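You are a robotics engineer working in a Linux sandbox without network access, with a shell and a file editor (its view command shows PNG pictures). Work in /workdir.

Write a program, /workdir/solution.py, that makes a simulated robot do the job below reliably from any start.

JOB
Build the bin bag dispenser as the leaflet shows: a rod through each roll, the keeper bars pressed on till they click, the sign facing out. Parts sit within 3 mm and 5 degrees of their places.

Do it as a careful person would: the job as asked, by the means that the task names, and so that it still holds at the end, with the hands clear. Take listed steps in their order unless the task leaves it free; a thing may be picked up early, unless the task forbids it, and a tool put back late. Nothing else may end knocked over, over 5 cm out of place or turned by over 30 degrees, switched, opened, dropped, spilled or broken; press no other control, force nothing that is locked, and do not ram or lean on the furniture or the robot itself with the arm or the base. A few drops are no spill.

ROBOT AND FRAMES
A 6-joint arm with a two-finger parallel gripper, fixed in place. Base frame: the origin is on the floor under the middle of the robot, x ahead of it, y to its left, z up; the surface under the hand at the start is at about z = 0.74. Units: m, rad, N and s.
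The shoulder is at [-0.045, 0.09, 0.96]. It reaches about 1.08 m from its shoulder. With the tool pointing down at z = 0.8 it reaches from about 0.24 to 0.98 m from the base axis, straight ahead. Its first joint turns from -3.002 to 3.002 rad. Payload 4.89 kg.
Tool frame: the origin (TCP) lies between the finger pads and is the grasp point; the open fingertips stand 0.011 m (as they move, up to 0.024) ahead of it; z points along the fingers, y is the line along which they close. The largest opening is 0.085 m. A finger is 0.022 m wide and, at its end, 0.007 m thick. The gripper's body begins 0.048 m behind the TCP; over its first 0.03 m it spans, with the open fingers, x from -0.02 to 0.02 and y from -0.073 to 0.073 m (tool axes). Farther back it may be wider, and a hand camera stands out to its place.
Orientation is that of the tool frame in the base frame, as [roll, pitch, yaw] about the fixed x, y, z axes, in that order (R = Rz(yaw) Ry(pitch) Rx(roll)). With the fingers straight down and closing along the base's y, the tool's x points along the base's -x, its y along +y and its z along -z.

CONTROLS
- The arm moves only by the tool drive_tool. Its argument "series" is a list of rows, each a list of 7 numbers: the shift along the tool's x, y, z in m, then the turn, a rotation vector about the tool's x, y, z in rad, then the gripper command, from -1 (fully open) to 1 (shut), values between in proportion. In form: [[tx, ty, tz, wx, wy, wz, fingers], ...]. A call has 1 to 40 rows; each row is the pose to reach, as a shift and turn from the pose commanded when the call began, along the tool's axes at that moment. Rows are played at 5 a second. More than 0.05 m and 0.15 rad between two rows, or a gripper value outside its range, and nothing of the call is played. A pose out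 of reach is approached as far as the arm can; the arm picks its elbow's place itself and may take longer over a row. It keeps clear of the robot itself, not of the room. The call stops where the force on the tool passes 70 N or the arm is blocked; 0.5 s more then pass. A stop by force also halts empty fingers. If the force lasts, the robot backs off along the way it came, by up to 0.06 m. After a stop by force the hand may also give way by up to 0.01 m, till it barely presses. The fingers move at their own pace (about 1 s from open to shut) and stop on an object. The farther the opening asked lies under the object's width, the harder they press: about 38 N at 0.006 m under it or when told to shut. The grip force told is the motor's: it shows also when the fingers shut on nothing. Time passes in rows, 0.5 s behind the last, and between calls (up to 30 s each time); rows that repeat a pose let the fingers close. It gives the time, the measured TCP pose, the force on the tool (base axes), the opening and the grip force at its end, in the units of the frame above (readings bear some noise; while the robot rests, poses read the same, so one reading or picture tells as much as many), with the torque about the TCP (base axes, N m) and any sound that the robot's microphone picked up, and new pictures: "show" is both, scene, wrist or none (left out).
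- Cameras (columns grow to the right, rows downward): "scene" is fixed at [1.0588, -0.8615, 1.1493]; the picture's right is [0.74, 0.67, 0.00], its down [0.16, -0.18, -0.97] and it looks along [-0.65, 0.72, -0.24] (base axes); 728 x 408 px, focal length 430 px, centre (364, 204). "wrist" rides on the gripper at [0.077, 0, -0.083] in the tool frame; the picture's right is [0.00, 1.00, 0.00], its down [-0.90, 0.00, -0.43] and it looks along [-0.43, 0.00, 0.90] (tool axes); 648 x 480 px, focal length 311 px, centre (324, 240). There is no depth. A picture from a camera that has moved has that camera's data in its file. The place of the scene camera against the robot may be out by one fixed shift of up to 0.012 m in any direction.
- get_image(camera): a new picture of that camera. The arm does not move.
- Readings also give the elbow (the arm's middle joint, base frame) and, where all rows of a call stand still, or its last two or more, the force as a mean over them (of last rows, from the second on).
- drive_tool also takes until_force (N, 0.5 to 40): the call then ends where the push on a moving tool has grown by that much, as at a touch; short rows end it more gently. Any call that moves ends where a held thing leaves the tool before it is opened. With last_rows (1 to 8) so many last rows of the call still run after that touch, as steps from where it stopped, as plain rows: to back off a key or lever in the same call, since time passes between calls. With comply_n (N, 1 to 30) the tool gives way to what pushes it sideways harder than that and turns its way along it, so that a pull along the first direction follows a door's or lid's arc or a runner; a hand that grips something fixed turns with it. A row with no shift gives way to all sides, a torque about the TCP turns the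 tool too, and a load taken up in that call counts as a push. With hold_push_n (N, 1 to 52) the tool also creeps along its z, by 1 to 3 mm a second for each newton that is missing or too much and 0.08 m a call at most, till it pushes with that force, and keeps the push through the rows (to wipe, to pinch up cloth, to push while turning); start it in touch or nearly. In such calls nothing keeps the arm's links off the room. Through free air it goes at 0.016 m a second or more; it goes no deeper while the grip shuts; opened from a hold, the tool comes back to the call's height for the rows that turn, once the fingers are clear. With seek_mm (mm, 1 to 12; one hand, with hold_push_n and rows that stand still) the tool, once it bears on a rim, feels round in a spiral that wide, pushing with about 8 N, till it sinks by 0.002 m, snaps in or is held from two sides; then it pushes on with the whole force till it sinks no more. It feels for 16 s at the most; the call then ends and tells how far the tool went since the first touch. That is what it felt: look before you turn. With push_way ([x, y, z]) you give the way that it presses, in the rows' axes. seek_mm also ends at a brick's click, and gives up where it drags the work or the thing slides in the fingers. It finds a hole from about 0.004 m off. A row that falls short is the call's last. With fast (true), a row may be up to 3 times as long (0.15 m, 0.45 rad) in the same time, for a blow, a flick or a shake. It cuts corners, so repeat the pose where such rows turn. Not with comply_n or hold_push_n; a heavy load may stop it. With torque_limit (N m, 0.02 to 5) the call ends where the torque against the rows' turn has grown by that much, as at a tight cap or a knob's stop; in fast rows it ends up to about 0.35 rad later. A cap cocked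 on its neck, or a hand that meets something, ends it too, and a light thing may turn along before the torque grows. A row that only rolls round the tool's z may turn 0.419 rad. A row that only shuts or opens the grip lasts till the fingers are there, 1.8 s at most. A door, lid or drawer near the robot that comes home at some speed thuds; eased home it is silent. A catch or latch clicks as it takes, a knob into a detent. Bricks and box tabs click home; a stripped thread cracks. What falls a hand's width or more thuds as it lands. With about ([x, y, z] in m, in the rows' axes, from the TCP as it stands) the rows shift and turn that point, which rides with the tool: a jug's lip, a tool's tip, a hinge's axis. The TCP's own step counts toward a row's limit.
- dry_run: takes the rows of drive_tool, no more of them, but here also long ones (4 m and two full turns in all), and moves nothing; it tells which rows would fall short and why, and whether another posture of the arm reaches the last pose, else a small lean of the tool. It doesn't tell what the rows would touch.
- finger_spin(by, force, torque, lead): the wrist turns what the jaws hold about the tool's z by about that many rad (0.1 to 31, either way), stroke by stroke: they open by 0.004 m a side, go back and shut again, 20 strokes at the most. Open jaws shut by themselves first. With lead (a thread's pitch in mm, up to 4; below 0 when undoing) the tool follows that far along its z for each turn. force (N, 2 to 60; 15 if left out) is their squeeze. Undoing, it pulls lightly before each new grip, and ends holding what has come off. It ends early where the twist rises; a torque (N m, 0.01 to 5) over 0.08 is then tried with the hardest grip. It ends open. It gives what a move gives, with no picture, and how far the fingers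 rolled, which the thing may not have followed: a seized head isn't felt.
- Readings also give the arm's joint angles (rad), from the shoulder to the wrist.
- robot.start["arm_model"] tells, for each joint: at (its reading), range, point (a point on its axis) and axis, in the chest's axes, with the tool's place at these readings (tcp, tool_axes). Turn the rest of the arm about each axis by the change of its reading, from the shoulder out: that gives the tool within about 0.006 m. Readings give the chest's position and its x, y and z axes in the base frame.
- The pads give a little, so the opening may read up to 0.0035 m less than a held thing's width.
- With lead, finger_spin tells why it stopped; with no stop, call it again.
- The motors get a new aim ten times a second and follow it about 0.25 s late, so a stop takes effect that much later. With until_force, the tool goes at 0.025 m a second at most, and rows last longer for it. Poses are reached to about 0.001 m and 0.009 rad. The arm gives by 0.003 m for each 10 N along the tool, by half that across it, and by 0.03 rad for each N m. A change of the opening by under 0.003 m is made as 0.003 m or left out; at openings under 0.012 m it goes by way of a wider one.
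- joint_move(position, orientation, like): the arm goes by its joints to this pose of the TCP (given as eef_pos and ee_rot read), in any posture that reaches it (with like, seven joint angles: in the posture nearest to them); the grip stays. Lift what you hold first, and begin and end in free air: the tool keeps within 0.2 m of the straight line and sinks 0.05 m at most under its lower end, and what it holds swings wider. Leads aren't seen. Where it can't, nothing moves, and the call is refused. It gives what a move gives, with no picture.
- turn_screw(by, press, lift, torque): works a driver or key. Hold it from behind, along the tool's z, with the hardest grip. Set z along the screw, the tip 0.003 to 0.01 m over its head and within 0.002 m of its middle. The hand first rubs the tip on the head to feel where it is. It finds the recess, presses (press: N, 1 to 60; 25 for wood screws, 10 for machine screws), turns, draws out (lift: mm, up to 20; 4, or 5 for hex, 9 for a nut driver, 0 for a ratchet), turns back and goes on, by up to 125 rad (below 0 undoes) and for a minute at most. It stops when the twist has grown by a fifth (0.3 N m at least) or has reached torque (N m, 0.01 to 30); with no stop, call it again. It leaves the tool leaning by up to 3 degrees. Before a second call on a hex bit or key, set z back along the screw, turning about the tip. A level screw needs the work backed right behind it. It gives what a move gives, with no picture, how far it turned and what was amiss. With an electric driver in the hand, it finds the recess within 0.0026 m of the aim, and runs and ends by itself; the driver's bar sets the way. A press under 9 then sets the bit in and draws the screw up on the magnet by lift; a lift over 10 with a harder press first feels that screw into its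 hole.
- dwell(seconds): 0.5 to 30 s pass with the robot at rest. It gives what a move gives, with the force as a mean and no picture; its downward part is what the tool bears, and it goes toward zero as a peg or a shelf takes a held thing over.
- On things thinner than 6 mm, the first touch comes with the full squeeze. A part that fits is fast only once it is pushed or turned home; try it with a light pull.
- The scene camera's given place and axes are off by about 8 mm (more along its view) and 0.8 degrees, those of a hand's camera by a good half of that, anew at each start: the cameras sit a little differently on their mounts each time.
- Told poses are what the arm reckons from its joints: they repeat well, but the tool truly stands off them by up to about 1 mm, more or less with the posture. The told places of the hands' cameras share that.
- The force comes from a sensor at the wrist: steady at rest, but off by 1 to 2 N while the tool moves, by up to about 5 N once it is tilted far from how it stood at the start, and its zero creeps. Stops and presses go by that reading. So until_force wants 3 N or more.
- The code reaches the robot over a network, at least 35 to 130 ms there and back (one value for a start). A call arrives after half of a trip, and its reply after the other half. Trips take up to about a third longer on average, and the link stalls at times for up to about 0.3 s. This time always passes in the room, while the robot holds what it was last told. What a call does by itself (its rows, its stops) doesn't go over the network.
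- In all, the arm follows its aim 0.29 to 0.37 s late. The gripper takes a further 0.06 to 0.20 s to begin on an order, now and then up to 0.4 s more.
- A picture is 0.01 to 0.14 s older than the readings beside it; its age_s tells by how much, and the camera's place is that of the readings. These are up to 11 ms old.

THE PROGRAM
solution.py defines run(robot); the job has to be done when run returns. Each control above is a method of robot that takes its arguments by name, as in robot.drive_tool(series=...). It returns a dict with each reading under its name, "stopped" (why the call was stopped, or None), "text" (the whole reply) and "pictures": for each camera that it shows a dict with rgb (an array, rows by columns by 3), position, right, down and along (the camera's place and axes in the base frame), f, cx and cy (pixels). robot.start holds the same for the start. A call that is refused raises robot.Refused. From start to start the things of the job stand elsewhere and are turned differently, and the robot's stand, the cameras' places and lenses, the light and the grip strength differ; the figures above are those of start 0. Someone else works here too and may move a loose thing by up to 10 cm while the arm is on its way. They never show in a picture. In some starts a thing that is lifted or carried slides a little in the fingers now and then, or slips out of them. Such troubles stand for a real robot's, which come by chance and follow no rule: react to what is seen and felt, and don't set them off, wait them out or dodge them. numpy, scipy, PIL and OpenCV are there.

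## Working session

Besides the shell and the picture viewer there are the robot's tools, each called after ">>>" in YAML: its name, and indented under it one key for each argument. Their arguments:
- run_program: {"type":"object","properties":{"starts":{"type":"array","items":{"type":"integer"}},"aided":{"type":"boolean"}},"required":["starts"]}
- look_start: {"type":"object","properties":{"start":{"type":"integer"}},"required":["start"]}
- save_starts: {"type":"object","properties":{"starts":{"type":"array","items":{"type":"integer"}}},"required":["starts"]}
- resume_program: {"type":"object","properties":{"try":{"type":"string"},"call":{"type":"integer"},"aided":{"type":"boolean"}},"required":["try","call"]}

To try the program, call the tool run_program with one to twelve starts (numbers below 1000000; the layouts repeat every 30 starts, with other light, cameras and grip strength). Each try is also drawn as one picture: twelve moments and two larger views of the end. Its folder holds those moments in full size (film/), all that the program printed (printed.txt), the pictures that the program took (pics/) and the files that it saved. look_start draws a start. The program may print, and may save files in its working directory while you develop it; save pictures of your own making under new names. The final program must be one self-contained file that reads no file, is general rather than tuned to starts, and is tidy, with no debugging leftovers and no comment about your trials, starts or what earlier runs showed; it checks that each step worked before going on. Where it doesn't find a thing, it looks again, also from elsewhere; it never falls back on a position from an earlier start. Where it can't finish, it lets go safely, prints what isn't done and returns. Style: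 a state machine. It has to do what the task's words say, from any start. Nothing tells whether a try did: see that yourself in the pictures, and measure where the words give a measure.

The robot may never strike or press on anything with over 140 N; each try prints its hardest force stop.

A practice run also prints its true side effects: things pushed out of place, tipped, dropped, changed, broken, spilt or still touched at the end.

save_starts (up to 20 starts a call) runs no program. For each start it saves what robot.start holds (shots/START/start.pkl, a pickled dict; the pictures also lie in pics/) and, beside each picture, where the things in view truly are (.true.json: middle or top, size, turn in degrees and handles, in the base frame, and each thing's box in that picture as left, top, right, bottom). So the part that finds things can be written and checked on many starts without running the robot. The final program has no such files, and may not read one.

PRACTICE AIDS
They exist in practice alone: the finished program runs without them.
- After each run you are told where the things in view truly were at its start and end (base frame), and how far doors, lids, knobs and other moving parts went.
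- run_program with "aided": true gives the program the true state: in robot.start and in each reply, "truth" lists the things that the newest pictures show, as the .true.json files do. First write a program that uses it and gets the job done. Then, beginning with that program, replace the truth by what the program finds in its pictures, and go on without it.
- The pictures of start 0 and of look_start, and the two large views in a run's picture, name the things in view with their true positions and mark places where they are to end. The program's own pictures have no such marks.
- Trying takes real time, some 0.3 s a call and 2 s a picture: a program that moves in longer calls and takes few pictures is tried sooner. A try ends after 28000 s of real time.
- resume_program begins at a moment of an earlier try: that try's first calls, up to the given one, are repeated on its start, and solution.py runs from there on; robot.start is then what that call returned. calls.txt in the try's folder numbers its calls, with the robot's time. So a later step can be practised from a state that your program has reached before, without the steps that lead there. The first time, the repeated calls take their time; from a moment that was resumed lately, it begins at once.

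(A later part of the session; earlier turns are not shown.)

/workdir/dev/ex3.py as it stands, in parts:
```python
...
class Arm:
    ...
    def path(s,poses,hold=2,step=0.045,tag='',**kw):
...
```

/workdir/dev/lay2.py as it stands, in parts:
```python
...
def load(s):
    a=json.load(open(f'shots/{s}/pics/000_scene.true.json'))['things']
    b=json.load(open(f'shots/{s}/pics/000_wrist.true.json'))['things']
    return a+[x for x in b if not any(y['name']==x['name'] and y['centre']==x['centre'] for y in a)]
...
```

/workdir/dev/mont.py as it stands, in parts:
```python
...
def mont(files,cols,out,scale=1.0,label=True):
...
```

```bash
cd /workdir; ls; cat src/a_geom.py src/b_shapes.py
```

```text
dev
pics
runs
shots
solution.py
src
start0
v
import math

import cv2
import numpy as np
from scipy.optimize import least_squares
from scipy.spatial.transform import Rotation

UP = np.array([0.0, 0.0, 1.0])
EYE = np.eye(3)
rad = math.radians


# ---------------------------------------------------------------- geometry

def vec(*values):
    return np.array(values, float)


def unit(v):
    return np.asarray(v, float) / np.linalg.norm(v)


def level(heading):
    return vec(math.cos(heading), math.sin(heading), 0.0)


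def heading_of(v):
    return math.atan2(v[1], v[0])


def wrap(angle):
    return (angle + math.pi) % (2 * math.pi) - math.pi


def turn(rotvec):
    return cv2.Rodrigues(np.asarray(rotvec, float))[0]


def rotvec_of(R):
    return Rotation.from_matrix(R).as_rotvec()


class Pose:
    """A rigid transform; `a @ b` chains two of them or maps points."""

    def __init__(self, p=(0, 0, 0), R=EYE):
        self.p, self.R = np.array(p, float), np.array(R, float)

    def __matmul__(self, other):
        if isinstance(other, Pose):
            return Pose(self.p + self.R @ other.p, self.R @ other.R)
        return np.asarray(other, float) @ self.R.T + self.p

    def inv(self):
        return Pose(-self.R.T @ self.p, self.R.T)

    def moved(self, shift):
        return Pose(self.p + shift, self.R)

    def at_height(self, z):
        return Pose((self.p[0], self.p[1], z), self.R)

    @property
    def yaw(self):
        return heading_of(self.R[:, 0])


def flat(x, y, z, yaw=0.0):
    return Pose((x, y, z), turn(UP * yaw))


def hand_axes(heading, lean=0.0):
    """Tool axes with the fingers down, leaning towards `heading`, the camera behind them."""
    ahead = level(heading)
    z = ahead * math.sin(lean) - UP * math.cos(lean)
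    x = -ahead * math.cos(lean) - UP * math.sin(lean)
    return np.column_stack([x, np.cross(z, x), z])


def tips_ahead(opening):
    """How far the fingertips stand ahead of the TCP at this opening."""
    return math.sqrt(0.0575 ** 2 - (opening / 2 - 0.0057) ** 2) - 0.033


# ---------------------------------------------------------------- what the parts look like

NOTHING, PALE, SLATE, WOOD, ORANGE, STEEL, WHITE, BLUE, GREEN, BLACK, BORE, PRINT = range(12)

# Typical colour of each paint, with the table's grey at 1.
COLOURS = np.array([[1.0, 1.0, 1.0], [1.0, 1.0, 1.0], [0.42, 0.48, 0.55], [0.80, 0.55, 0.28],
                    [1.30, 0.62, 0.28], [1.05, 1.05, 1.05], [1.35, 1.35, 1.30], [0.20, 0.50, 1.00],
                    [0.32, 0.78, 0.30], [0.16, 0.16, 0.17], [0.15, 0.09, 0.05], [1.0, 1.0, 1.0]])

TABLE_Z = 0.74
FLOOR = 0.008            # thickness of the base
CHANNEL_X = 0.095        # the side plates stand this far from the base's middle
CHANNEL_TOP = 0.024
SIGN_SLOT_Y = -0.124
SIGN_SLOT_TOP = 0.018
PLATE_H = 0.066
NOTCH_PITCH = 0.072
NOTCH_FLOOR = 0.042
SIGN_H = 0.036
KEEPER_H = 0.0165
KEEPER_SKIRT = 0.008     # how far a keeper bar sinks over its plate
ROD_R, ROD_HALF = 0.006, 0.118
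ROLL_R, ROLL_HALF, BORE_R = 0.0256, 0.082, 0.0095
RACK_FLOOR, RACK_PITCH, RIB_TOP, RIB_OUT = 0.006, 0.045, 0.020, 0.0094
REST_PITCH, REST_ROD_Z = 0.040, 0.020
ROD_Z = FLOOR + NOTCH_FLOOR + ROD_R
ROLL_SAG = BORE_R - ROD_R


class Solid:
    """A convex outline (anticlockwise, in the two axes after `axis`) drawn out along `axis`."""

    def __init__(self, outline, axis, lo, hi, paint):
        def lift(q, w):
            return np.roll(np.column_stack([np.full(len(q), float(w)), q]), axis, axis=1)

        outline = np.array(outline, float)
        side = np.roll(outline, -1, axis=0) - outline
        side /= np.linalg.norm(side, axis=1, keepdims=True)
        normals = lift(side[:, ::-1] * (1, -1), 0)
        low, high, along = lift(outline, lo), lift(outline, hi), EYE[axis]
        self.paint = paint
        self.corners = np.vstack([low, high])
        self.normals = np.vstack([normals, along, -along])
        self.offsets = np.r_[(normals * low).sum(1), hi, -lo]
        self.edges = []
        for i, normal in enumerate(normals):
            j = (i + 1) % len(normals)
            self.edges += [(low[i], low[j], normal, -along), (high[i], high[j], normal, along),
                           (low[i], high[i], normals[i - 1], normal)]

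    def entry(self, origin, rays):
        """Distance along each ray at which it enters; infinite where it misses."""
        rate = rays @ self.normals.T
        rate[np.abs(rate) < 1e-12] = 1e-12
        t = (self.offsets - origin @ self.normals.T) / rate
        enter = np.where(rate < 0, t, -np.inf).max(1)
        leave = np.where(rate > 0, t, np.inf).min(1)
        return np.where((enter < leave) & (enter > 0), enter, np.inf)

    def gap(self, points):
        return (points @ self.normals.T - self.offsets).max(1)


def box(x, y, z, paint):
    (x0, x1), (y0, y1) = sorted(x), sorted(y)
    return Solid([(x0, y0), (x1, y0), (x1, y1), (x0, y1)], 2, *z, paint)


def barrel(radius, lo, hi, paint, sides, axis=1):
    angles = 2 * np.pi * (np.arange(sides) + 0.5) / sides
    return Solid(radius * np.column_stack([np.cos(angles), np.sin(angles)]), axis, lo, hi, paint)


def span(half, middle=0.0):
    return middle - half, middle + half


class Shape:
    """Solids, with sample points along their edges. Long parts lie along their y axis."""

    def __init__(self, solids):
        self.solids = solids
        self.corners = np.vstack([s.corners for s in solids])
        self.middle = (self.corners.min(0) + self.corners.max(0)) / 2
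        self.radius = np.linalg.norm(self.corners - self.middle, axis=1).max()
        rows = []
        for solid in solids:
            for a, b, face1, face2 in solid.edges:
                length = np.linalg.norm(b - a)
                if length < 0.0017:
                    continue
                count = 1 if length < 0.0035 else max(3, int(length / (0.003 if length < 0.04 else 0.006)))
                trim = min(0.0012 / length, 0.3)
                for s in trim + (1 - 2 * trim) * (np.arange(count) + 0.5) / count:
                    rows.append(np.r_[a + s * (b - a), (b - a) / length, face1, face2, solid.paint])
        rows = np.array(rows)
        self.points, self.tangents, self.face1, self.face2 = (rows[:, i:i + 3] for i in (0, 3, 6, 9))
        self.paints = rows[:, 12].astype(int)


def base_shape():
    solids = [box(span(0.112), span(0.124, -0.010), (0, FLOOR), PALE),
              box(span(0.0795), span(0.0063, SIGN_SLOT_Y), (FLOOR, SIGN_SLOT_TOP), SLATE)]
    solids += [box(span(0.0083, x), span(0.1094), (FLOOR, CHANNEL_TOP), SLATE) for x in span(CHANNEL_X)]
    return Shape(solids)


def plate_shape():
    half, foot, bevel, notch = 0.105, 0.002, 0.003, 0.0065
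    body = [(foot - half, 0), (half - foot, 0), (half, foot), (half, NOTCH_FLOOR), (-half, NOTCH_FLOOR), (-half, foot)]
    cuts = [-half] + [y + s * notch for y in (-NOTCH_PITCH, 0, NOTCH_PITCH) for s in (-1, 1)] + [half]
    teeth = [[(a, NOTCH_FLOOR), (b, NOTCH_FLOOR), (b, PLATE_H - bevel), (b - bevel, PLATE_H),
              (a + bevel, PLATE_H), (a, PLATE_H - bevel)] for a, b in zip(cuts[::2], cuts[1::2])]
    return Shape([Solid(outline, 0, *span(0.003), SLATE) for outline in [body] + teeth])


def sign_shape():
    """The print is on the side towards -x."""
    return Shape([box(span(0.002), span(0.075), (0, SIGN_H), WHITE),
                  box((-0.00205, -0.002), span(0.0725), (0.002, SIGN_H - 0.002), PRINT)])


def rack_shape():
    solids = [box(span(0.063), span(0.085), (0, RACK_FLOOR), WOOD)]
    for x, slot in ((-RACK_PITCH, 0.0034), (0.0, 0.0034), (RACK_PITCH, 0.0024)):
        solids += [box((x + s * slot, x + s * (slot + 0.006)), span(0.06), (RACK_FLOOR, RIB_TOP), WOOD)
                   for s in (-1, 1)]
    return Shape(solids)


def rest_shape():
    solids = [box((0.05 * s, 0.06 * s), span(0.06), (0, 0.006), WOOD) for s in (-1, 1)]
    for y in span(0.066):
        solids.append(box(span(0.06), span(0.006, y), (0, REST_ROD_Z - ROD_R), WOOD))
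        solids += [box((a * s, b * s), span(0.006, y), (REST_ROD_Z - ROD_R, 0.022), WOOD)
                   for a, b in ((0.007, 0.033), (0.047, 0.06)) for s in (-1, 1)]
    return Shape(solids)


def roll_shape(paint):
    return Shape([barrel(ROLL_R, *span(ROLL_HALF), paint, 28),
                  barrel(0.0124, *span(ROLL_HALF + 1e-4), WOOD, 20),
                  barrel(BORE_R, *span(ROLL_HALF + 2e-4), BORE, 20)])


def leaflet_shape():
    """A board on a wedge-shaped stand; its lower edge runs along x, and it leans back along y."""
    return Shape([Solid([(0, 0), (0.193, 0), (0.193, 0.265)], 0, *span(0.21), PRINT)])


def hand_solids(opening):
    """Fingers, links, body and camera in the tool frame."""
    tip, inner = tips_ahead(opening), opening / 2
    finger = [(inner, tip), (inner, tip - 0.057), (inner + 0.031, tip - 0.057), (inner + 0.031, tip - 0.047),
              (inner + 0.008, tip)]
    links = [(0.004, -0.095), (0.07, -0.095), (max(0.058, inner + 0.031), -0.065), (inner + 0.031, tip - 0.047),
             (inner + 0.002, tip - 0.04), (0.004, -0.075)]
    solids = []
    for outline, half in ((finger, 0.0125), (links, 0.02)):
        solids.append(Solid(outline, 0, *span(half), PRINT))
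        solids.append(Solid([(-y, z) for y, z in reversed(outline)], 0, *span(half), PRINT))
    solids.append(box(span(0.02), span(0.03), (-0.078, -0.052), PRINT))
    solids.append(barrel(0.042, -0.24, -0.078, PRINT, 12, axis=2))
    solids.append(box((0.04, 0.102), span(0.022), (-0.122, -0.082), PRINT))
    return solids


class Part:
    def __init__(self, name, shape, pose=None):
        self.name, self.shape, self.pose = name, shape, pose

    @property
    def axis(self):
        return self.pose.R[:, 1]


def cast(parts, origin, rays):
    """Distance to, and paint of, what each ray meets first."""
    depth, paint = np.full(len(rays), np.inf), np.full(len(rays), NOTHING)
    origin = np.broadcast_to(origin, rays.shape)
    for part in parts:
        start, way = part.pose.inv() @ origin, rays @ part.pose.R
        near = np.flatnonzero(np.linalg.norm(np.cross(part.shape.middle - start, way), axis=1) < part.shape.radius)
        for solid in part.shape.solids if len(near) else ():
            t = solid.entry(start[near], way[near])
            first = t < depth[near]
            depth[near[first]], paint[near[first]] = t[first], solid.paint
    return depth, paint
```

```bash
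cd /workdir; cat src/c_vision.py src/d_arm.py
```

```text
# ---------------------------------------------------------------- seeing

def between(value, lo, hi, soft):
    return np.clip((value - lo) / soft + 0.5, 0, 1) * np.clip((hi - value) / soft + 0.5, 0, 1)


class Camera:
    """The hand camera: how it really sits against its told place, and the table's grey in it."""

    def __init__(self):
        self.error = Pose()
        self.grey = None


class View:
    """One picture of the hand camera."""

    def __init__(self, picture, tool, opening, camera):
        axes = np.column_stack([picture[k] for k in ("right", "down", "along")])
        self.told = Pose(picture["position"], Rotation.from_matrix(axes).as_matrix())
        self.f, self.centre = picture["f"], vec(picture["cx"], picture["cy"]) - 0.5
        self.camera, self.tool = camera, tool
        rgb = cv2.GaussianBlur(np.asarray(picture["rgb"], np.float32), (0, 0), 0.7)
        self.clear = self.beside_hand(rgb.shape[:2], opening)
        self.rgb = rgb / self.table_grey(rgb)
        self.maps = {}

    @property
    def pose(self):
        return self.told @ self.camera.error

    def project(self, points):
        local = self.pose.inv() @ points
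        depth = np.maximum(local[..., 2], 1e-3)
        return local[..., :2] / depth[..., None] * self.f + self.centre, depth

    def rays(self, pixels):
        local = np.column_stack([(pixels - self.centre) / self.f, np.ones(len(pixels))])
        return (local / np.linalg.norm(local, axis=1, keepdims=True)) @ self.pose.R.T

    def beside_hand(self, size, opening):
        hand = np.zeros(size, np.uint8)
        for solid in hand_solids(opening)[:5]:
            pixels, _ = self.project(self.tool @ solid.corners)
            cv2.fillConvexPoly(hand, cv2.convexHull(np.clip(pixels, -4000, 4000).astype(np.int32)), 1)
        reach = 41 if self.camera.grey is None else 9
        clear = 1 - cv2.dilate(hand, np.ones((reach, reach), np.uint8))
        clear[:4] = clear[-4:] = clear[:, :4] = clear[:, -4:] = 0
        return clear

    def table_grey(self, rgb):
        pixels = rgb[::4, ::4][self.clear[::4, ::4] > 0] + 1
        light = pixels.mean(1)
        pixels = pixels[light > 0.55 * np.percentile(light, 85)]
        tint = np.log(pixels[:, [0, 2]] / pixels[:, 1:2])
        if self.camera.grey is None:
            counts, a, b = np.histogram2d(*tint.T, bins=60, range=[(-0.3, 0.3), (-0.4, 0.2)])
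            i, j = np.unravel_index(cv2.GaussianBlur(counts, (0, 0), 1.5).argmax(), counts.shape)
            usual = vec(a[i], b[j]) + 0.005
        else:
            usual = np.log(self.camera.grey[[0, 2]] / self.camera.grey[1])
        off = np.linalg.norm(tint - usual, axis=1)
        return np.median(pixels[off <= max(0.05, np.percentile(off, 5))], axis=0).astype(np.float32)

    def likeness(self, paint):
        """How much each pixel looks like this paint, from 0 to 1."""
        if not self.maps:
            r, g, b = (cv2.GaussianBlur(self.rgb, (0, 0), 0.7) + 0.03).transpose(2, 0, 1)
            light, red, blue = (r + g + b) / 3, np.log(r / g), np.log(b / g)
            self.maps = {
                PALE: between(light, 0.62, 9, 0.15) * between(red, -0.1, 0.12, 0.08) * between(blue, -0.15, 0.15, 0.1),
                WHITE: between(light, 0.7, 9, 0.2) * between(red, -0.1, 0.14, 0.08) * between(blue, -0.22, 0.1, 0.1),
                SLATE: between(light, 0.04, 0.78, 0.1) * between(red, -0.4, 0.03, 0.08) * between(blue, -0.05, 0.38, 0.08),
                WOOD: between(light, 0.08, 1.3, 0.05) * between(red, 0.17, 0.6, 0.08) * between(blue, -1.2, -0.22, 0.1),
                ORANGE: between(light, 0.25, 9, 0.1) * between(red, 0.52, 9, 0.14) * between(blue, -9, -0.2, 0.1),
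                BLUE: between(red, -9, -0.2, 0.1) * between(blue, 0.32, 9, 0.12),
                GREEN: between(red, -9, -0.25, 0.1) * between(blue, -9, -0.2, 0.1),
                BLACK: between(light, -1, 0.45, 0.15) * between(red, -0.15, 0.18, 0.1) * between(blue, -0.2, 0.2, 0.1),
                BORE: between(light, -1, 0.45, 0.15) * between(red, -0.1, 9, 0.1)}
            self.maps[NOTHING] = self.maps[STEEL] = self.maps[PALE]
        return self.maps[paint]

    def sample(self, image, pixels):
        """Values of an image of this view at pixels given as rows of points."""
        pixels = pixels.astype(np.float32)
        return cv2.remap(image, pixels[..., 0], pixels[..., 1], cv2.INTER_LINEAR)

    def outline(self, part, scene):
        """Edge points of a part at which this view should show a change of paint."""
        shape, pose, eye = part.shape, part.pose, self.pose.p
        sight = pose.inv() @ eye - shape.points
        front1, front2 = (shape.face1 * sight).sum(1) > 0, (shape.face2 * sight).sum(1) > 0
        index = np.flatnonzero(front1 != front2)
        points = pose @ shape.points[index]
        pixels, depth = self.project(points)
        along = self.project(points + 1e-3 * shape.tangents[index] @ pose.R.T)[0] - pixels
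        stretch = np.linalg.norm(along, axis=1) + 1e-9
        along /= stretch[:, None]
        across = along[:, ::-1] * (1, -1)
        keep = (depth > 0.03) & (stretch > 0.2e-3 * self.f / depth) & (self.sample(self.clear, pixels[None])[0] > 0)
        index, points, pixels, along, across = (a[keep] for a in (index, points, pixels, along, across))
        distance = np.linalg.norm(points - eye, axis=1)
        (d1, p1), (d2, p2) = (cast(scene, eye, self.rays(pixels + s * across)) for s in (-0.8, 0.8))
        own = shape.paints[index]
        keep = (p1 != p2) & (p1 != PRINT) & (p2 != PRINT) & ((p1 == own) | (p2 == own))
        keep &= np.minimum(d1, d2) > distance - 0.012
        keep &= np.abs(np.where(p1 == own, d1, d2) - distance) < 0.012
        change = COLOURS[p2] - COLOURS[p1]
        change -= change.mean(1, keepdims=True) * np.where((p1 == WOOD) | (p2 == WOOD), 0.6, 0.3)[:, None]
        size = np.linalg.norm(change, axis=1)
        keep &= size > 0.1
        outward = np.where(p1 == own, 1.0, -1.0)[:, None]
        return (points[keep], pixels[keep], along[keep], (across * outward)[keep],
                (change * outward)[keep] / size[keep, None])

    def edges(self, part, scene, reach):
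        """Outline points, their outward normals in the picture, and how far out each edge is seen."""
        points, pixels, along, across, change = self.outline(part, scene)
        if not len(points):
            return points, across, np.zeros(0), np.zeros(0)
        steps = np.arange(-reach - 1.0, reach + 1.01, 0.5)
        line = pixels[:, None] + steps[None, :, None] * across[:, None]
        profile = sum(self.sample(self.rgb, line + s * along[:, None]) for s in (-1, 0, 1)) / 3
        slope = ((profile[:, 2:] - profile[:, :-2]) * change[:, None]).sum(2)
        a, b, c, steps = slope[:, :-2], slope[:, 1:-1], slope[:, 2:], steps[2:-2]
        merit = np.where((b >= a) & (b > c), b, 0) * (1 - 0.5 * (steps / reach) ** 2)
        pick = np.arange(len(points)), merit.argmax(1)
        shift = steps[pick[1]] + 0.25 * ((a - c) / np.minimum(a - 2 * b + c, -1e-6))[pick].clip(-1, 1)
        return points, across, shift, np.clip((merit[pick] - 0.02) / 0.04, 0, 1)


class Freedom:
    """Parts that move as one, the motions open to them and how far each is expected to go.

    `spread` has six entries: shifts along, then turns about, the axes of `frame`.
    """

    def __init__(self, parts, spread, frame=None):
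        self.parts, self.spread = parts, np.array(spread, float)
        self.frame = frame or parts[0].pose
        self.free = np.flatnonzero(self.spread)
        self.moved = np.zeros(6)

    def rates(self, points, pull):
        arm = points - self.frame.p
        return np.hstack([pull @ self.frame.R, np.cross(arm, pull) @ self.frame.R])

    def step(self, change):
        self.moved += change
        new = self.frame @ Pose(change[:3], turn(change[3:]))
        for part in self.parts:
            part.pose = new @ self.frame.inv() @ part.pose
        self.frame = new


ON_TABLE = (0.01, 0.01, 0.0, 0.0, 0.0, 0.1)
WIDE, NARROW = (9, 7, 5, 4, 3, 2.5), (5, 4, 3, 2.5)


def fit(views, scene, freedoms, reaches=NARROW, calibrate=False):
    """Move parts (and, to calibrate, the camera and the table's height) till outlines lie on seen edges."""
    camera = views[0].camera
    ends = np.cumsum([0] + [len(f.free) for f in freedoms])
    spread = np.concatenate([f.spread[f.free] for f in freedoms] + [[0.3]])
    if calibrate:
        spread = np.r_[spread, [0.005] * 3, [0.008] * 3, 0.003]
    for reach in reaches:
        blocks = []
        for view in views:
            eye = view.pose
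            for k, freedom in enumerate(freedoms):
                for part in freedom.parts:
                    points, across, shift, trust = view.edges(part, scene, reach)
                    local = eye.inv() @ points
                    slant = -(across * local[:, :2]).sum(1) / local[:, 2]
                    pull = np.column_stack([across, slant]) * view.f / local[:, 2:]
                    rates = np.zeros((len(points), len(spread)))
                    rates[:, ends[k]:ends[k + 1]] = freedom.rates(points, pull @ eye.R.T)[:, freedom.free]
                    rates[:, ends[-1]] = 1
                    if calibrate:
                        rates[:, -7:] = np.column_stack([-pull, -np.cross(local, pull), pull @ eye.R[2]])
                    blocks.append((rates, shift, trust))
        rates, shift, trust = (np.concatenate(b) for b in zip(*blocks))
        gone = np.zeros(len(spread))
        gone[:ends[-1]] = np.concatenate([f.moved[f.free] for f in freedoms])
        change = np.zeros(len(spread))
        for scale in (reach, reach / 2, reach / 4, reach / 6, reach / 6):
            weight = trust / (1 + ((shift - rates @ change) / scale) ** 2)
            normal = (rates.T * weight) @ rates + np.diag(spread ** -2)
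            change = np.linalg.solve(normal, rates.T @ (weight * shift) - gone / spread ** 2)
        for k, freedom in enumerate(freedoms):
            step = np.zeros(6)
            step[freedom.free] = change[ends[k]:ends[k + 1]]
            freedom.step(step)
        if calibrate:
            camera.error = camera.error @ Pose(change[-7:-4], turn(change[-4:-1]))
            for part in scene:
                part.pose = part.pose.moved(UP * change[-1])
            for freedom in freedoms:
                freedom.frame = freedom.frame.moved(UP * change[-1])


def support(views, scene, part):
    """The share of a part's outline that the views confirm, and the same for its ends alone."""
    hits, endwise = [], []
    for view in views:
        points, across, shift, trust = view.edges(part, scene, 3)
        hits.append((trust > 0.3) & (np.abs(shift) < 1.3))
        way = view.project(points + 1e-3 * part.axis)[0] - view.project(points)[0]
        endwise.append(np.abs((way * across).sum(1)) > 0.6 * np.linalg.norm(way, axis=1))
    hits, endwise = np.concatenate(hits), np.concatenate(endwise)
    return hits.sum() / max(len(hits), 12), hits[endwise].sum() / max(endwise.sum(), 3)


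def search(views, parts, centre, reach, yaws, count=3):
    """Where on the table the parts, moved as one, match the pictures' colours best.

    Returns (score, motion) pairs, the best first; a motion maps present poses to the found ones.
    """
    cell = 0.004
    pivot = parts[0].pose.at_height(0).p
    corners = np.vstack([p.pose @ p.shape.corners for p in parts])
    size = int(np.linalg.norm(corners[:, :2] - pivot[:2], axis=1).max() / cell) + 4
    line = np.arange(-size, size + 0.1, 0.5) * cell
    spots = np.stack(np.meshgrid(line, line), -1).reshape(-1, 2)
    depth, paint = cast(parts, np.column_stack([spots + pivot[:2], np.full(len(spots), 2.0)]),
                        np.tile(-UP, (len(spots), 1)))
    covered = (paint != NOTHING).reshape(len(line), -1).astype(np.uint8)
    rim = cv2.dilate(covered, np.ones((13, 13), np.uint8)) > cv2.dilate(covered, np.ones((3, 3), np.uint8))
    height = np.where(paint == NOTHING, corners[:, 2].min(), 2.0 - depth)
    use = ((paint != NOTHING) | rim.ravel()) & (paint != STEEL) & (paint != PRINT)
    spots, paint, height = spots[use], paint[use], height[use]

    line = np.arange(-size - int(reach / cell), size + int(reach / cell) + 1) * cell
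    ground = np.stack(np.meshgrid(line + centre[0], line + centre[1]), -1)
    layers = []
    tiers = np.round(height / 0.01).astype(int)
    for kind, tier in sorted(set(zip(paint, tiers))):
        members = (paint == kind) & (tiers == tier)
        if members.sum() < 0.05 * (paint == kind).sum():
            continue
        plane = np.dstack([ground, np.full(ground.shape[:2], height[members].mean())])
        total, seen = 0.0, 0.2
        for view in views:
            pixels, _ = view.project(plane)
            clear = view.sample(view.clear, pixels)
            total, seen = total + view.sample(view.likeness(kind), pixels) * clear, seen + clear
        layers.append((kind, spots[members], (total / seen).astype(np.float32)))

    kinds = {kind for kind, _, _ in layers}
    best, best_yaw = 0.0, 0.0
    for yaw in yaws:
        sums, counts = dict.fromkeys(kinds, 0.0), dict.fromkeys(kinds, 0)
        for kind, members, image in layers:
            cells = np.round(members @ turn(UP * yaw)[:2, :2].T / cell).astype(int).clip(-size, size) + size
            stamp = np.zeros((2 * size + 1, 2 * size + 1), np.float32)
            np.add.at(stamp, (cells[:, 1], cells[:, 0]), 1)
            sums[kind] = sums[kind] + cv2.matchTemplate(image, stamp, cv2.TM_CCORR)
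            counts[kind] += len(members)
        score = np.prod([np.maximum(sums[k] / counts[k], 0) for k in kinds], axis=0) ** (1 / len(kinds))
        best_yaw, best = np.where(score > best, yaw, best_yaw), np.maximum(score, best)

    found = []
    for _ in range(count):
        i, j = np.unravel_index(best.argmax(), best.shape)
        x, y = ground[i + size, j + size]
        found.append((float(best[i, j]), flat(x, y, 0, best_yaw[i, j]) @ Pose(-pivot)))
        best[max(i - 6, 0):i + 7, max(j - 6, 0):j + 7] = 0
    return found


# ---------------------------------------------------------------- the arm

class Kinematics:
    """Joint angles and link places of the arm in its elbow-up posture."""

    UPPER, FORE, SIDE, WRIST, TOOL = 0.425, 0.392, 0.134, 0.1, 0.242
    ROLL_LIMIT = 2.97

    def __init__(self, start):
        self.origin = vec(*start["chest position"]) + start["arm_model"]["point"][0]

    def solve(self, pose):
        """Returns the last joint's angle, the reach to spare and the points along the links."""
        z = pose.R[:, 2]
        wrist = pose.p - self.TOOL * z - self.origin
        swing = heading_of(wrist) - math.asin(min(1.0, self.SIDE / max(math.hypot(*wrist[:2]), 1e-6)))
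        out, side = level(swing), level(swing + math.pi / 2)
        link = unit(np.cross(z, side))
        roll = math.atan2(np.cross(-link, pose.R[:, 0]) @ z, -link @ pose.R[:, 0])
        fore_end = wrist - self.WRIST * link - self.SIDE * side
        reach = np.linalg.norm(fore_end)
        spare = min(self.UPPER + self.FORE - 0.012 - reach, reach - 0.18, fore_end @ out - 0.05,
                    0.9 - abs(z @ side))
        lift = math.atan2(fore_end[2], fore_end @ out) + math.acos(
            min(1.0, (reach ** 2 + self.UPPER ** 2 - self.FORE ** 2) / (2 * reach * self.UPPER)))
        elbow = self.UPPER * (out * math.cos(lift) + UP * math.sin(lift))
        joints = [elbow, fore_end - 0.05 * side, wrist - self.WRIST * link, wrist + 0.02 * link, wrist + 0.08 * z]
        return roll, spare, np.array(joints) + self.origin

    def reaches(self, pose, margin=0.0):
        roll, spare, _ = self.solve(pose)
        return spare > margin and abs(roll) < self.ROLL_LIMIT - 3 * margin

    def with_roll(self, p, z, roll):
        """The pose at `p` that points along `z` with the last joint at `roll`."""
        x = unit(np.cross(level(heading_of(p) + math.pi / 2), z) + 1e-9)
        pose = Pose(p, np.column_stack([x, np.cross(z, x), z]))
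        return pose @ Pose(R=turn(UP * (roll - self.solve(pose)[0])))


class Arm:
    """Drives the tool through poses given in the base frame."""

    FULL_OPENING = 0.085

    def __init__(self, robot):
        self.robot, self.reading = robot, robot.start
        self.kinematics, self.camera = Kinematics(robot.start), Camera()
        self.fingers = -1.0
        self.mount = self.pose.inv() @ self.view().told

    @property
    def pose(self):
        return Pose(self.reading["eef_pos"], Rotation.from_euler("xyz", self.reading["ee_rot"]).as_matrix())

    @property
    def opening(self):
        return self.reading["opening"]

    def view(self):
        """The picture of the last call, or a new one."""
        picture = (self.reading.get("pictures") or {}).get("wrist")
        if picture is None:
            picture = self.robot.get_image(camera="wrist")["pictures"]["wrist"]
        return View(picture, self.pose, self.opening, self.camera)

    def set_fingers(self, opening):
        self.fingers = float(np.clip(1 - 2 * opening / self.FULL_OPENING, -1, 1))

    def grip(self, opening, **options):
        self.set_fingers(opening)
        self.reading = self.robot.drive_tool(series=[[0.0] * 6 + [self.fingers]], **options)

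    def between(self, a, b, step):
        """Poses from a to b; a long turn goes the way round that the last joint allows."""
        roll_a, roll_b = self.kinematics.solve(a)[0], self.kinematics.solve(b)[0]
        swing = rotvec_of(a.R.T @ b.R)

        def direct(s):
            return Pose(a.p + s * (b.p - a.p), a.R @ turn(s * swing))

        def by_joint(s):
            z = unit(a.R[:, 2] + s * (b.R[:, 2] - a.R[:, 2]))
            return self.kinematics.with_roll(a.p + s * (b.p - a.p), z, roll_a + s * (roll_b - roll_a))

        way = by_joint if np.linalg.norm(swing) > 0.6 or abs(roll_b - roll_a) > 2.5 else direct
        count = max(1, math.ceil(np.linalg.norm(b.p - a.p) / step), math.ceil(np.linalg.norm(swing) / 0.14))
        while True:
            poses = [a] + [way(k / count) for k in range(1, count)] + [b]
            if all(np.linalg.norm(rotvec_of(p.R.T @ q.R)) < 0.145 for p, q in zip(poses, poses[1:])):
                return poses[1:]
            count += 1

    def follow(self, poses, settle=1, show="none", **options):
        """Plays the poses as rows; tells whether all of them were played."""
        poses = poses + poses[-1:] * settle
        origin = self.pose
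        while poses:
            now, poses = poses[:40], poses[40:]
            rows = [[*map(float, q.p), *map(float, rotvec_of(q.R)), self.fingers]
                    for q in (origin.inv() @ pose for pose in now)]
            self.reading = self.robot.drive_tool(series=rows, show="none" if poses else show, **options)
            if self.reading["stopped"] or any(key.startswith("out of reach") for key in self.reading):
                return False
            origin = now[-1]
        return True

    def move(self, *goals, step=0.045, **options):
        poses = [self.pose]
        for goal in goals:
            poses += self.between(poses[-1], goal, step)
        return self.follow(poses[1:], **options)

    def shift(self, by, **options):
        return self.move(self.pose.moved(by), **options)
```

```bash
cd /workdir; cat dev/ex4.py dev/ex3.py dev/mont.py dev/lay2.py; cat v/lay.txt | head -40
```

```text
import pickle
def run(robot):
    arm=Arm(robot); log=[]
    K=arm.kinematics
    print(K.solve(arm.pose), robot.start['joint angles'],robot.start['elbow'],arm.mount.p)
    def shot(tag):
        log.append(dict(arm.reading,tag=tag)); print(tag,K.solve(arm.pose)[:2],arm.reading['joint angles'],arm.reading['stopped'])
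    arm.move(arm.pose.at_height(1.15),settle=0)
    for az in (18,45,72):
        arm.move(Pose(level(rad(az))*0.60+UP*1.17,hand_axes(rad(45+(az-45)*0.5),0.05)),settle=2,show='wrist'); shot('survey')
    T={}
    for l in log+[robot.start]:
        for t in l['truth']: T.setdefault(t['name'],t)
    b=vec(*T['dispenser base']['centre'])
    h=heading_of(b)
    for dh,lean,z in ((1.4,0.0,1.0),(0,-0.15,0.98),(-1.4,0.15,1.0)):
        R=hand_axes(h+dh,lean); eye=R@arm.mount.R; ray=eye@unit(vec(0,-0.22,1))
        cp=b-ray*((z+0.08-b[2])/-ray[2])
        arm.move(Pose(cp-R@arm.mount.p,R),settle=2,show='wrist'); shot('calib')
    pickle.dump(log,open('log.pkl','wb'))
import pickle
class Arm:
    def __init__(s,robot):
        s.r=robot; s.last=robot.start; s.g=-1.; s.log=[]
    @property
    def pose(s): return Pose(s.last['eef_pos'],Rotation.from_euler('xyz',s.last['ee_rot']).as_matrix())
    def say(s,tag):
        l=s.last; print(tag,l['t'],l['eef_pos'],l['ee_rot'],'F',l.get('mean force',l['ft_force']),'T',l['wrist_torque'],'o',l['opening'],l['gripper_force'],{k:v for k,v in l.items() if k not in('text','t','eef_pos','ee_rot','ft_force','mean force','wrist_torque','opening','gripper_force','joint angles','elbow','chest position','chest axes','pictures','truth') and v is not None and 'joints allow' not in k})
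    def path(s,poses,hold=2,step=0.045,tag='',**kw):
        a=s.pose; inv=a.inv(); rows=[]
        for b in poses:
            rv=rotvec_of(a.R.T@b.R); n=max(1,math.ceil(np.linalg.norm(b.p-a.p)/step),math.ceil(np.linalg.norm(rv)/0.14))
            for k in range(1,n+1):
                q=inv@Pose(a.p+(b.p-a.p)*k/n,a.R@turn(rv*k/n)); rows.append([*map(float,q.p),*map(float,rotvec_of(q.R)),s.g])
            a=b
        rows+=[rows[-1]]*hold
        s.last=s.r.drive_tool(series=rows,**kw)
        if s.last.get('pictures'): s.log.append(dict(s.last,tag=tag))
        print('err',((s.pose.p-a.p)*1000).round(1),np.degrees(rotvec_of(s.pose.R@a.R.T)).round(2),end=' ');s.say(tag)
    def go(s,b,**kw): s.path([b],**kw)
    def up(s,d,**kw): s.go(s.pose.moved(UP*d),**kw)
    def grip(s,w,tag='grip',**kw):
        s.g=float(1-2*w/0.085); s.last=s.r.drive_tool(series=[[0,0,0,0,0,0,s.g]],**kw); s.say(tag)
        if s.last.get('pictures'): s.log.append(dict(s.last,tag=tag))
def run(robot):
    a=Arm(robot); D=rad
    B=flat(0.40592,0.42352,0.7405,D(128.79))@Pose((0,0.011,0))
    plates=[flat(.50601,.28986,.7465,D(-49.14)),flat(.53541,.25575,.7465,D(-49.19))]
    def tcp(tip,R,w): return Pose(tip-R[:,2]*tips_ahead(w),R)
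    for P,sx in zip(plates,(1,-1)):
        R=hand_axes(P.yaw+math.pi/2); g=tcp(P@(0,-0.036,0.066-0.022),R,0.006)
        a.g=1-2*0.028/0.085
        a.path([a.pose.at_height(0.95),g.at_height(0.95),g.moved(UP*0.04)]); a.go(g); a.grip(0,show='wrist',tag='plate gripped'); rel=a.pose.inv()@P
        a.up(0.1,show='wrist',tag='plate lifted')
        goal=B@flat(sx*0.095,0,0.008,math.pi)@rel.inv()
        a.path([goal.moved(UP*0.1),goal.moved(UP*0.022)]); a.go(goal.moved(UP*0.022),show='wrist',tag='over slot')
        a.go(goal.moved(-UP*0.006),until_force=12,hold=0,step=0.004,tag='insert'); print(a.last['text'])
        a.grip(0.022); a.up(0.1,show='wrist',tag='after')
        print([t for t in a.last['truth'] if t['name'] in('side plate','dispenser base')])
    # the blue roll
    rack=plates[1]; cradle=rack@Pose((-0.0225,0,0.0365))
    c=vec(0.0795,0.623,0.9045-0.032); al=D(50)
    h=D(55); R=hand_axes(h+math.pi,-al); g=tcp(c+R[:,2]*0.014,R,0.052)
    a.g=1-2*0.075/0.085
    a.path([a.pose.at_height(1.05),Pose((0.3,0.5,1.05),hand_axes(D(-50)))])
    a.path([Pose(g.at_height(1.05).p,hand_axes(h+math.pi)),g.at_height(1.05),g.moved(UP*0.07)],show='both',tag='pre roll'); a.go(g); a.grip(0,show='wrist',tag='roll gripped')
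    a.up(0.2,show='wrist',tag='roll lifted')
    hr=rack.yaw+math.pi/2
    a.path([Pose((0.3,0.45,1.05),hand_axes(h+math.pi,D(90)-al))],show='both',tag='roll level')
    R2=hand_axes(hr,D(90)-al); g2=tcp(cradle@(0,-0.05,0)+R2[:,2]*0.014,R2,0.052)
    a.path([Pose((0.4,0.35,1.05),hand_axes(D(-45),D(90)-al)),g2.at_height(1.0),g2.moved(UP*0.012)],show='both',tag='roll over cradle')
    a.go(g2.moved(-UP*0.008),until_force=4,hold=0,step=0.002,tag='lay')
    a.grip(0.066); a.up(0.12,show='wrist',tag='laid'); print(a.last['truth'])
    pickle.dump(a.log,open('log.pkl','wb'))
import sys,cv2,numpy as np
def mont(files,cols,out,scale=1.0,label=True):
    ims=[cv2.imread(f) if isinstance(f,str) else f for f in files]
    h=max(i.shape[0] for i in ims); w=max(i.shape[1] for i in ims)
    rows=(len(ims)+cols-1)//cols
    M=np.zeros((rows*h,cols*w,3),np.uint8)
    for k,i in enumerate(ims):
        i=i.copy()
        if label and isinstance(files[k],str): cv2.putText(i,files[k][-28:],(3,14),0,0.5,(0,255,255),1)
        M[k//cols*h:k//cols*h+i.shape[0],k%cols*w:k%cols*w+i.shape[1]]=i
    if scale!=1: M=cv2.resize(M,None,fx=scale,fy=scale,interpolation=cv2.INTER_AREA if scale<1 else cv2.INTER_CUBIC)
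    cv2.imwrite(out,M)
if __name__=='__main__':
    mont(sys.argv[4:],int(sys.argv[2]),sys.argv[1],float(sys.argv[3]))
import json,pickle,numpy as np,cv2,sys
sys.path.insert(0,'dev')
from mont import mont
ims=[]
def load(s):
    a=json.load(open(f'shots/{s}/pics/000_scene.true.json'))['things']
    b=json.load(open(f'shots/{s}/pics/000_wrist.true.json'))['things']
    return a+[x for x in b if not any(y['name']==x['name'] and y['centre']==x['centre'] for y in a)]
if __name__=='__main__':
  for s in range(30):
    th=load(s)
    im=np.full((330,330,3),255,np.uint8)
    P=lambda x,y:(int(300-(y+0.0)*280),int(300-(x+0.05)*280))
    cv2.circle(im,P(0,0),5,(0,0,0),-1); cv2.circle(im,P(0,0),int(.98*280),(200,200,200),1)
    for t in th:
        c=t['centre'];sz=t['size'];a=np.radians(t['yaw'])
        n=t['name']
        if n=='rod': sz=[0.012,0.236]
        col={'black bag roll':(0,0,0),'green bag roll':(0,160,0),'blue bag roll':(255,0,0),'keeper bar':(0,100,255),'dispenser base':(120,120,120),'side plate':(120,60,0),'rod':(180,0,180),'dispenser leaflet':(0,200,200),'colour sign':(0,0,255)}.get(n,(200,200,150))
        R=np.array([[np.cos(a),-np.sin(a)],[np.sin(a),np.cos(a)]])
        if 'roll' in n: cv2.circle(im,P(*c[:2]),7,col,-1);continue
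        pts=[P(*(np.array(c[:2])+R@np.array([i*sz[0]/2,j*sz[1]/2]))) for i,j in((1,1),(1,-1),(-1,-1),(-1,1))]
        cv2.polylines(im,[np.array(pts)],True,col,1)
        if n in('dispenser base',): cv2.line(im,P(*c[:2]),P(*(np.array(c[:2])+R@[0,-.1])),(0,0,255),1)
    cv2.putText(im,str(s),(3,20),0,0.7,(0,0,0),2)
    ims.append(im)
  mont(ims,6,'v/a.png')
== 0 [0.3089, 0.4935, 1.083] [-3.141, 0.002, 3.141] [0.0, -0.0001, 0.9601] [ 1.0588 -0.8615  1.1493] 310.6
    dispenser base [0.403, 0.422, 0.752] [0.224, 0.248, 0.024] 129.0 0
    side plate [0.505, 0.29, 0.779] [0.006, 0.21, 0.066] -49.0 0
    side plate [0.534, 0.256, 0.779] [0.006, 0.21, 0.066] -49.0 0
    rod [0.188, 0.595, 0.76] [0.012, 0.012, 0.236] -29.0 90
    black bag roll [0.171, 0.773, 0.822] [0.052, 0.052, 0.164] -11.0 0
    rod [0.222, 0.575, 0.76] [0.012, 0.012, 0.236] -29.0 90
    green bag roll [0.318, 0.759, 0.822] [0.052, 0.052, 0.164] 0.0 0
    rod [0.257, 0.556, 0.76] [0.012, 0.012, 0.236] -29.0 90
    blue bag roll [0.079, 0.623, 0.822] [0.052, 0.052, 0.164] 114.0 0
    colour sign [0.564, 0.222, 0.764] [0.15, 0.004, 0.036] -139.0 0
    keeper bar [0.603, 0.188, 0.748] [0.016, 0.219, 0.017] -44.0 0
    keeper bar [0.804, 0.287, 0.748] [0.016, 0.219, 0.017] -56.0 0
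    rod rest [0.224, 0.575, 0.751] [0.144, 0.12, 0.022] 61.0 0
    dispenser leaflet [0.668, 0.59, 0.873] [0.42, 0.193, 0.265] -46.0 0
== 1 [0.5331, 0.1739, 1.0177] [3.141, 0.0, -3.141] [0.0001, -0.0, 0.9599] [ 0.7733 -1.6186  1.173 ] 310.6
    dispenser base [0.573, 0.537, 0.752] [0.224, 0.248, 0.024] -49.0 0
    side plate [0.68, 0.407, 0.779] [0.006, 0.21, 0.066] -37.0 0
    side plate [0.716, 0.38, 0.779] [0.006, 0.21, 0.066] -37.0 0
    rod [0.314, 0.68, 0.76] [0.012, 0.012, 0.236] -44.0 90
    black bag roll [0.314, 0.803, 0.822] [0.052, 0.052, 0.164] 112.0 0
    rod [0.342, 0.652, 0.76] [0.012, 0.012, 0.236] -44.0 90
    green bag roll [0.468, 0.777, 0.822] [0.052, 0.052, 0.164] 82.0 0
    rod [0.371, 0.624, 0.76] [0.012, 0.012, 0.236] -44.0 90
    blue bag roll [0.211, 0.688, 0.822] [0.052, 0.052, 0.164] -38.0 0
    colour sign [0.753, 0.353, 0.764] [0.15, 0.004, 0.036] -127.0 0
    keeper bar [0.774, 0.286, 0.748] [0.016, 0.219, 0.017] -45.0 0
    keeper bar [0.811, 0.233, 0.748] [0.016, 0.219, 0.017] -29.0 0
    plate rack [0.716, 0.38, 0.75] [0.126, 0.17, 0.02] -37.0 0
== 2 [0.0902, 0.439, 1.0384] [-3.14, 0.0, -3.142] [-0.0001, -0.0, 0.9602] [ 0.8371 -1.5787  1.0199] 310.6
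    dispenser base [0.449, 0.497, 0.752] [0.224, 0.248, 0.024] -36.0 0
    side plate [0.571, 0.354, 0.779] [0.006, 0.21, 0.066] -42.0 0
    side plate [0.605, 0.324, 0.779] [0.006, 0.21, 0.066] -42.0 0
    rod [0.287, 0.69, 0.76] [0.012, 0.012, 0.236] -47.0 90
    black bag roll [0.162, 0.746, 0.822] [0.052, 0.052, 0.164] 136.0 0
    rod [0.315, 0.661, 0.76] [0.012, 0.012, 0.236] -47.0 90
    green bag roll [0.269, 0.915, 0.822] [0.052, 0.052, 0.164] 10.0 0
    rod [0.342, 0.631, 0.76] [0.012, 0.012, 0.236] -47.0 90
    blue bag roll [0.067, 0.7, 0.822] [0.052, 0.052, 0.164] 100.0 0
    colour sign [0.639, 0.294, 0.764] [0.15, 0.004, 0.036] -132.0 0
```

```bash
cd /workdir; ls runs runs/006_start1 runs/006_start1/pics; python dev/lay2.py; python - <<'E'
import pickle,sys,cv2
sys.path.insert(0,'dev')
from mont import mont
ims=[]
for s in (1,8):
    log=pickle.load(open(f'runs/006_start{s}/log.pkl','rb'))
    for l in log: ims.append(l['pictures']['wrist']['rgb'][:,:,::-1].copy())
mont(ims,3,'v/b.png',0.8)
E
```

```text
runs:
003_start0
004_start0
005_start0
006_start1
006_start13
006_start15
006_start17
006_start19
006_start2
006_start23
006_start27
006_start28
006_start5
006_start8
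006_start9

runs/006_start1:
calls.txt
film
film.png
log.pkl
pics
printed.txt
solution.py

runs/006_start1/pics:
000_scene.json
000_scene.png
000_wrist.json
000_wrist.png
002_wrist.json
002_wrist.png
003_wrist.json
003_wrist.png
005_wrist.json
005_wrist.png
006_wrist.json
006_wrist.png
008_wrist.json
008_wrist.png
009_wrist.json
009_wrist.png
```

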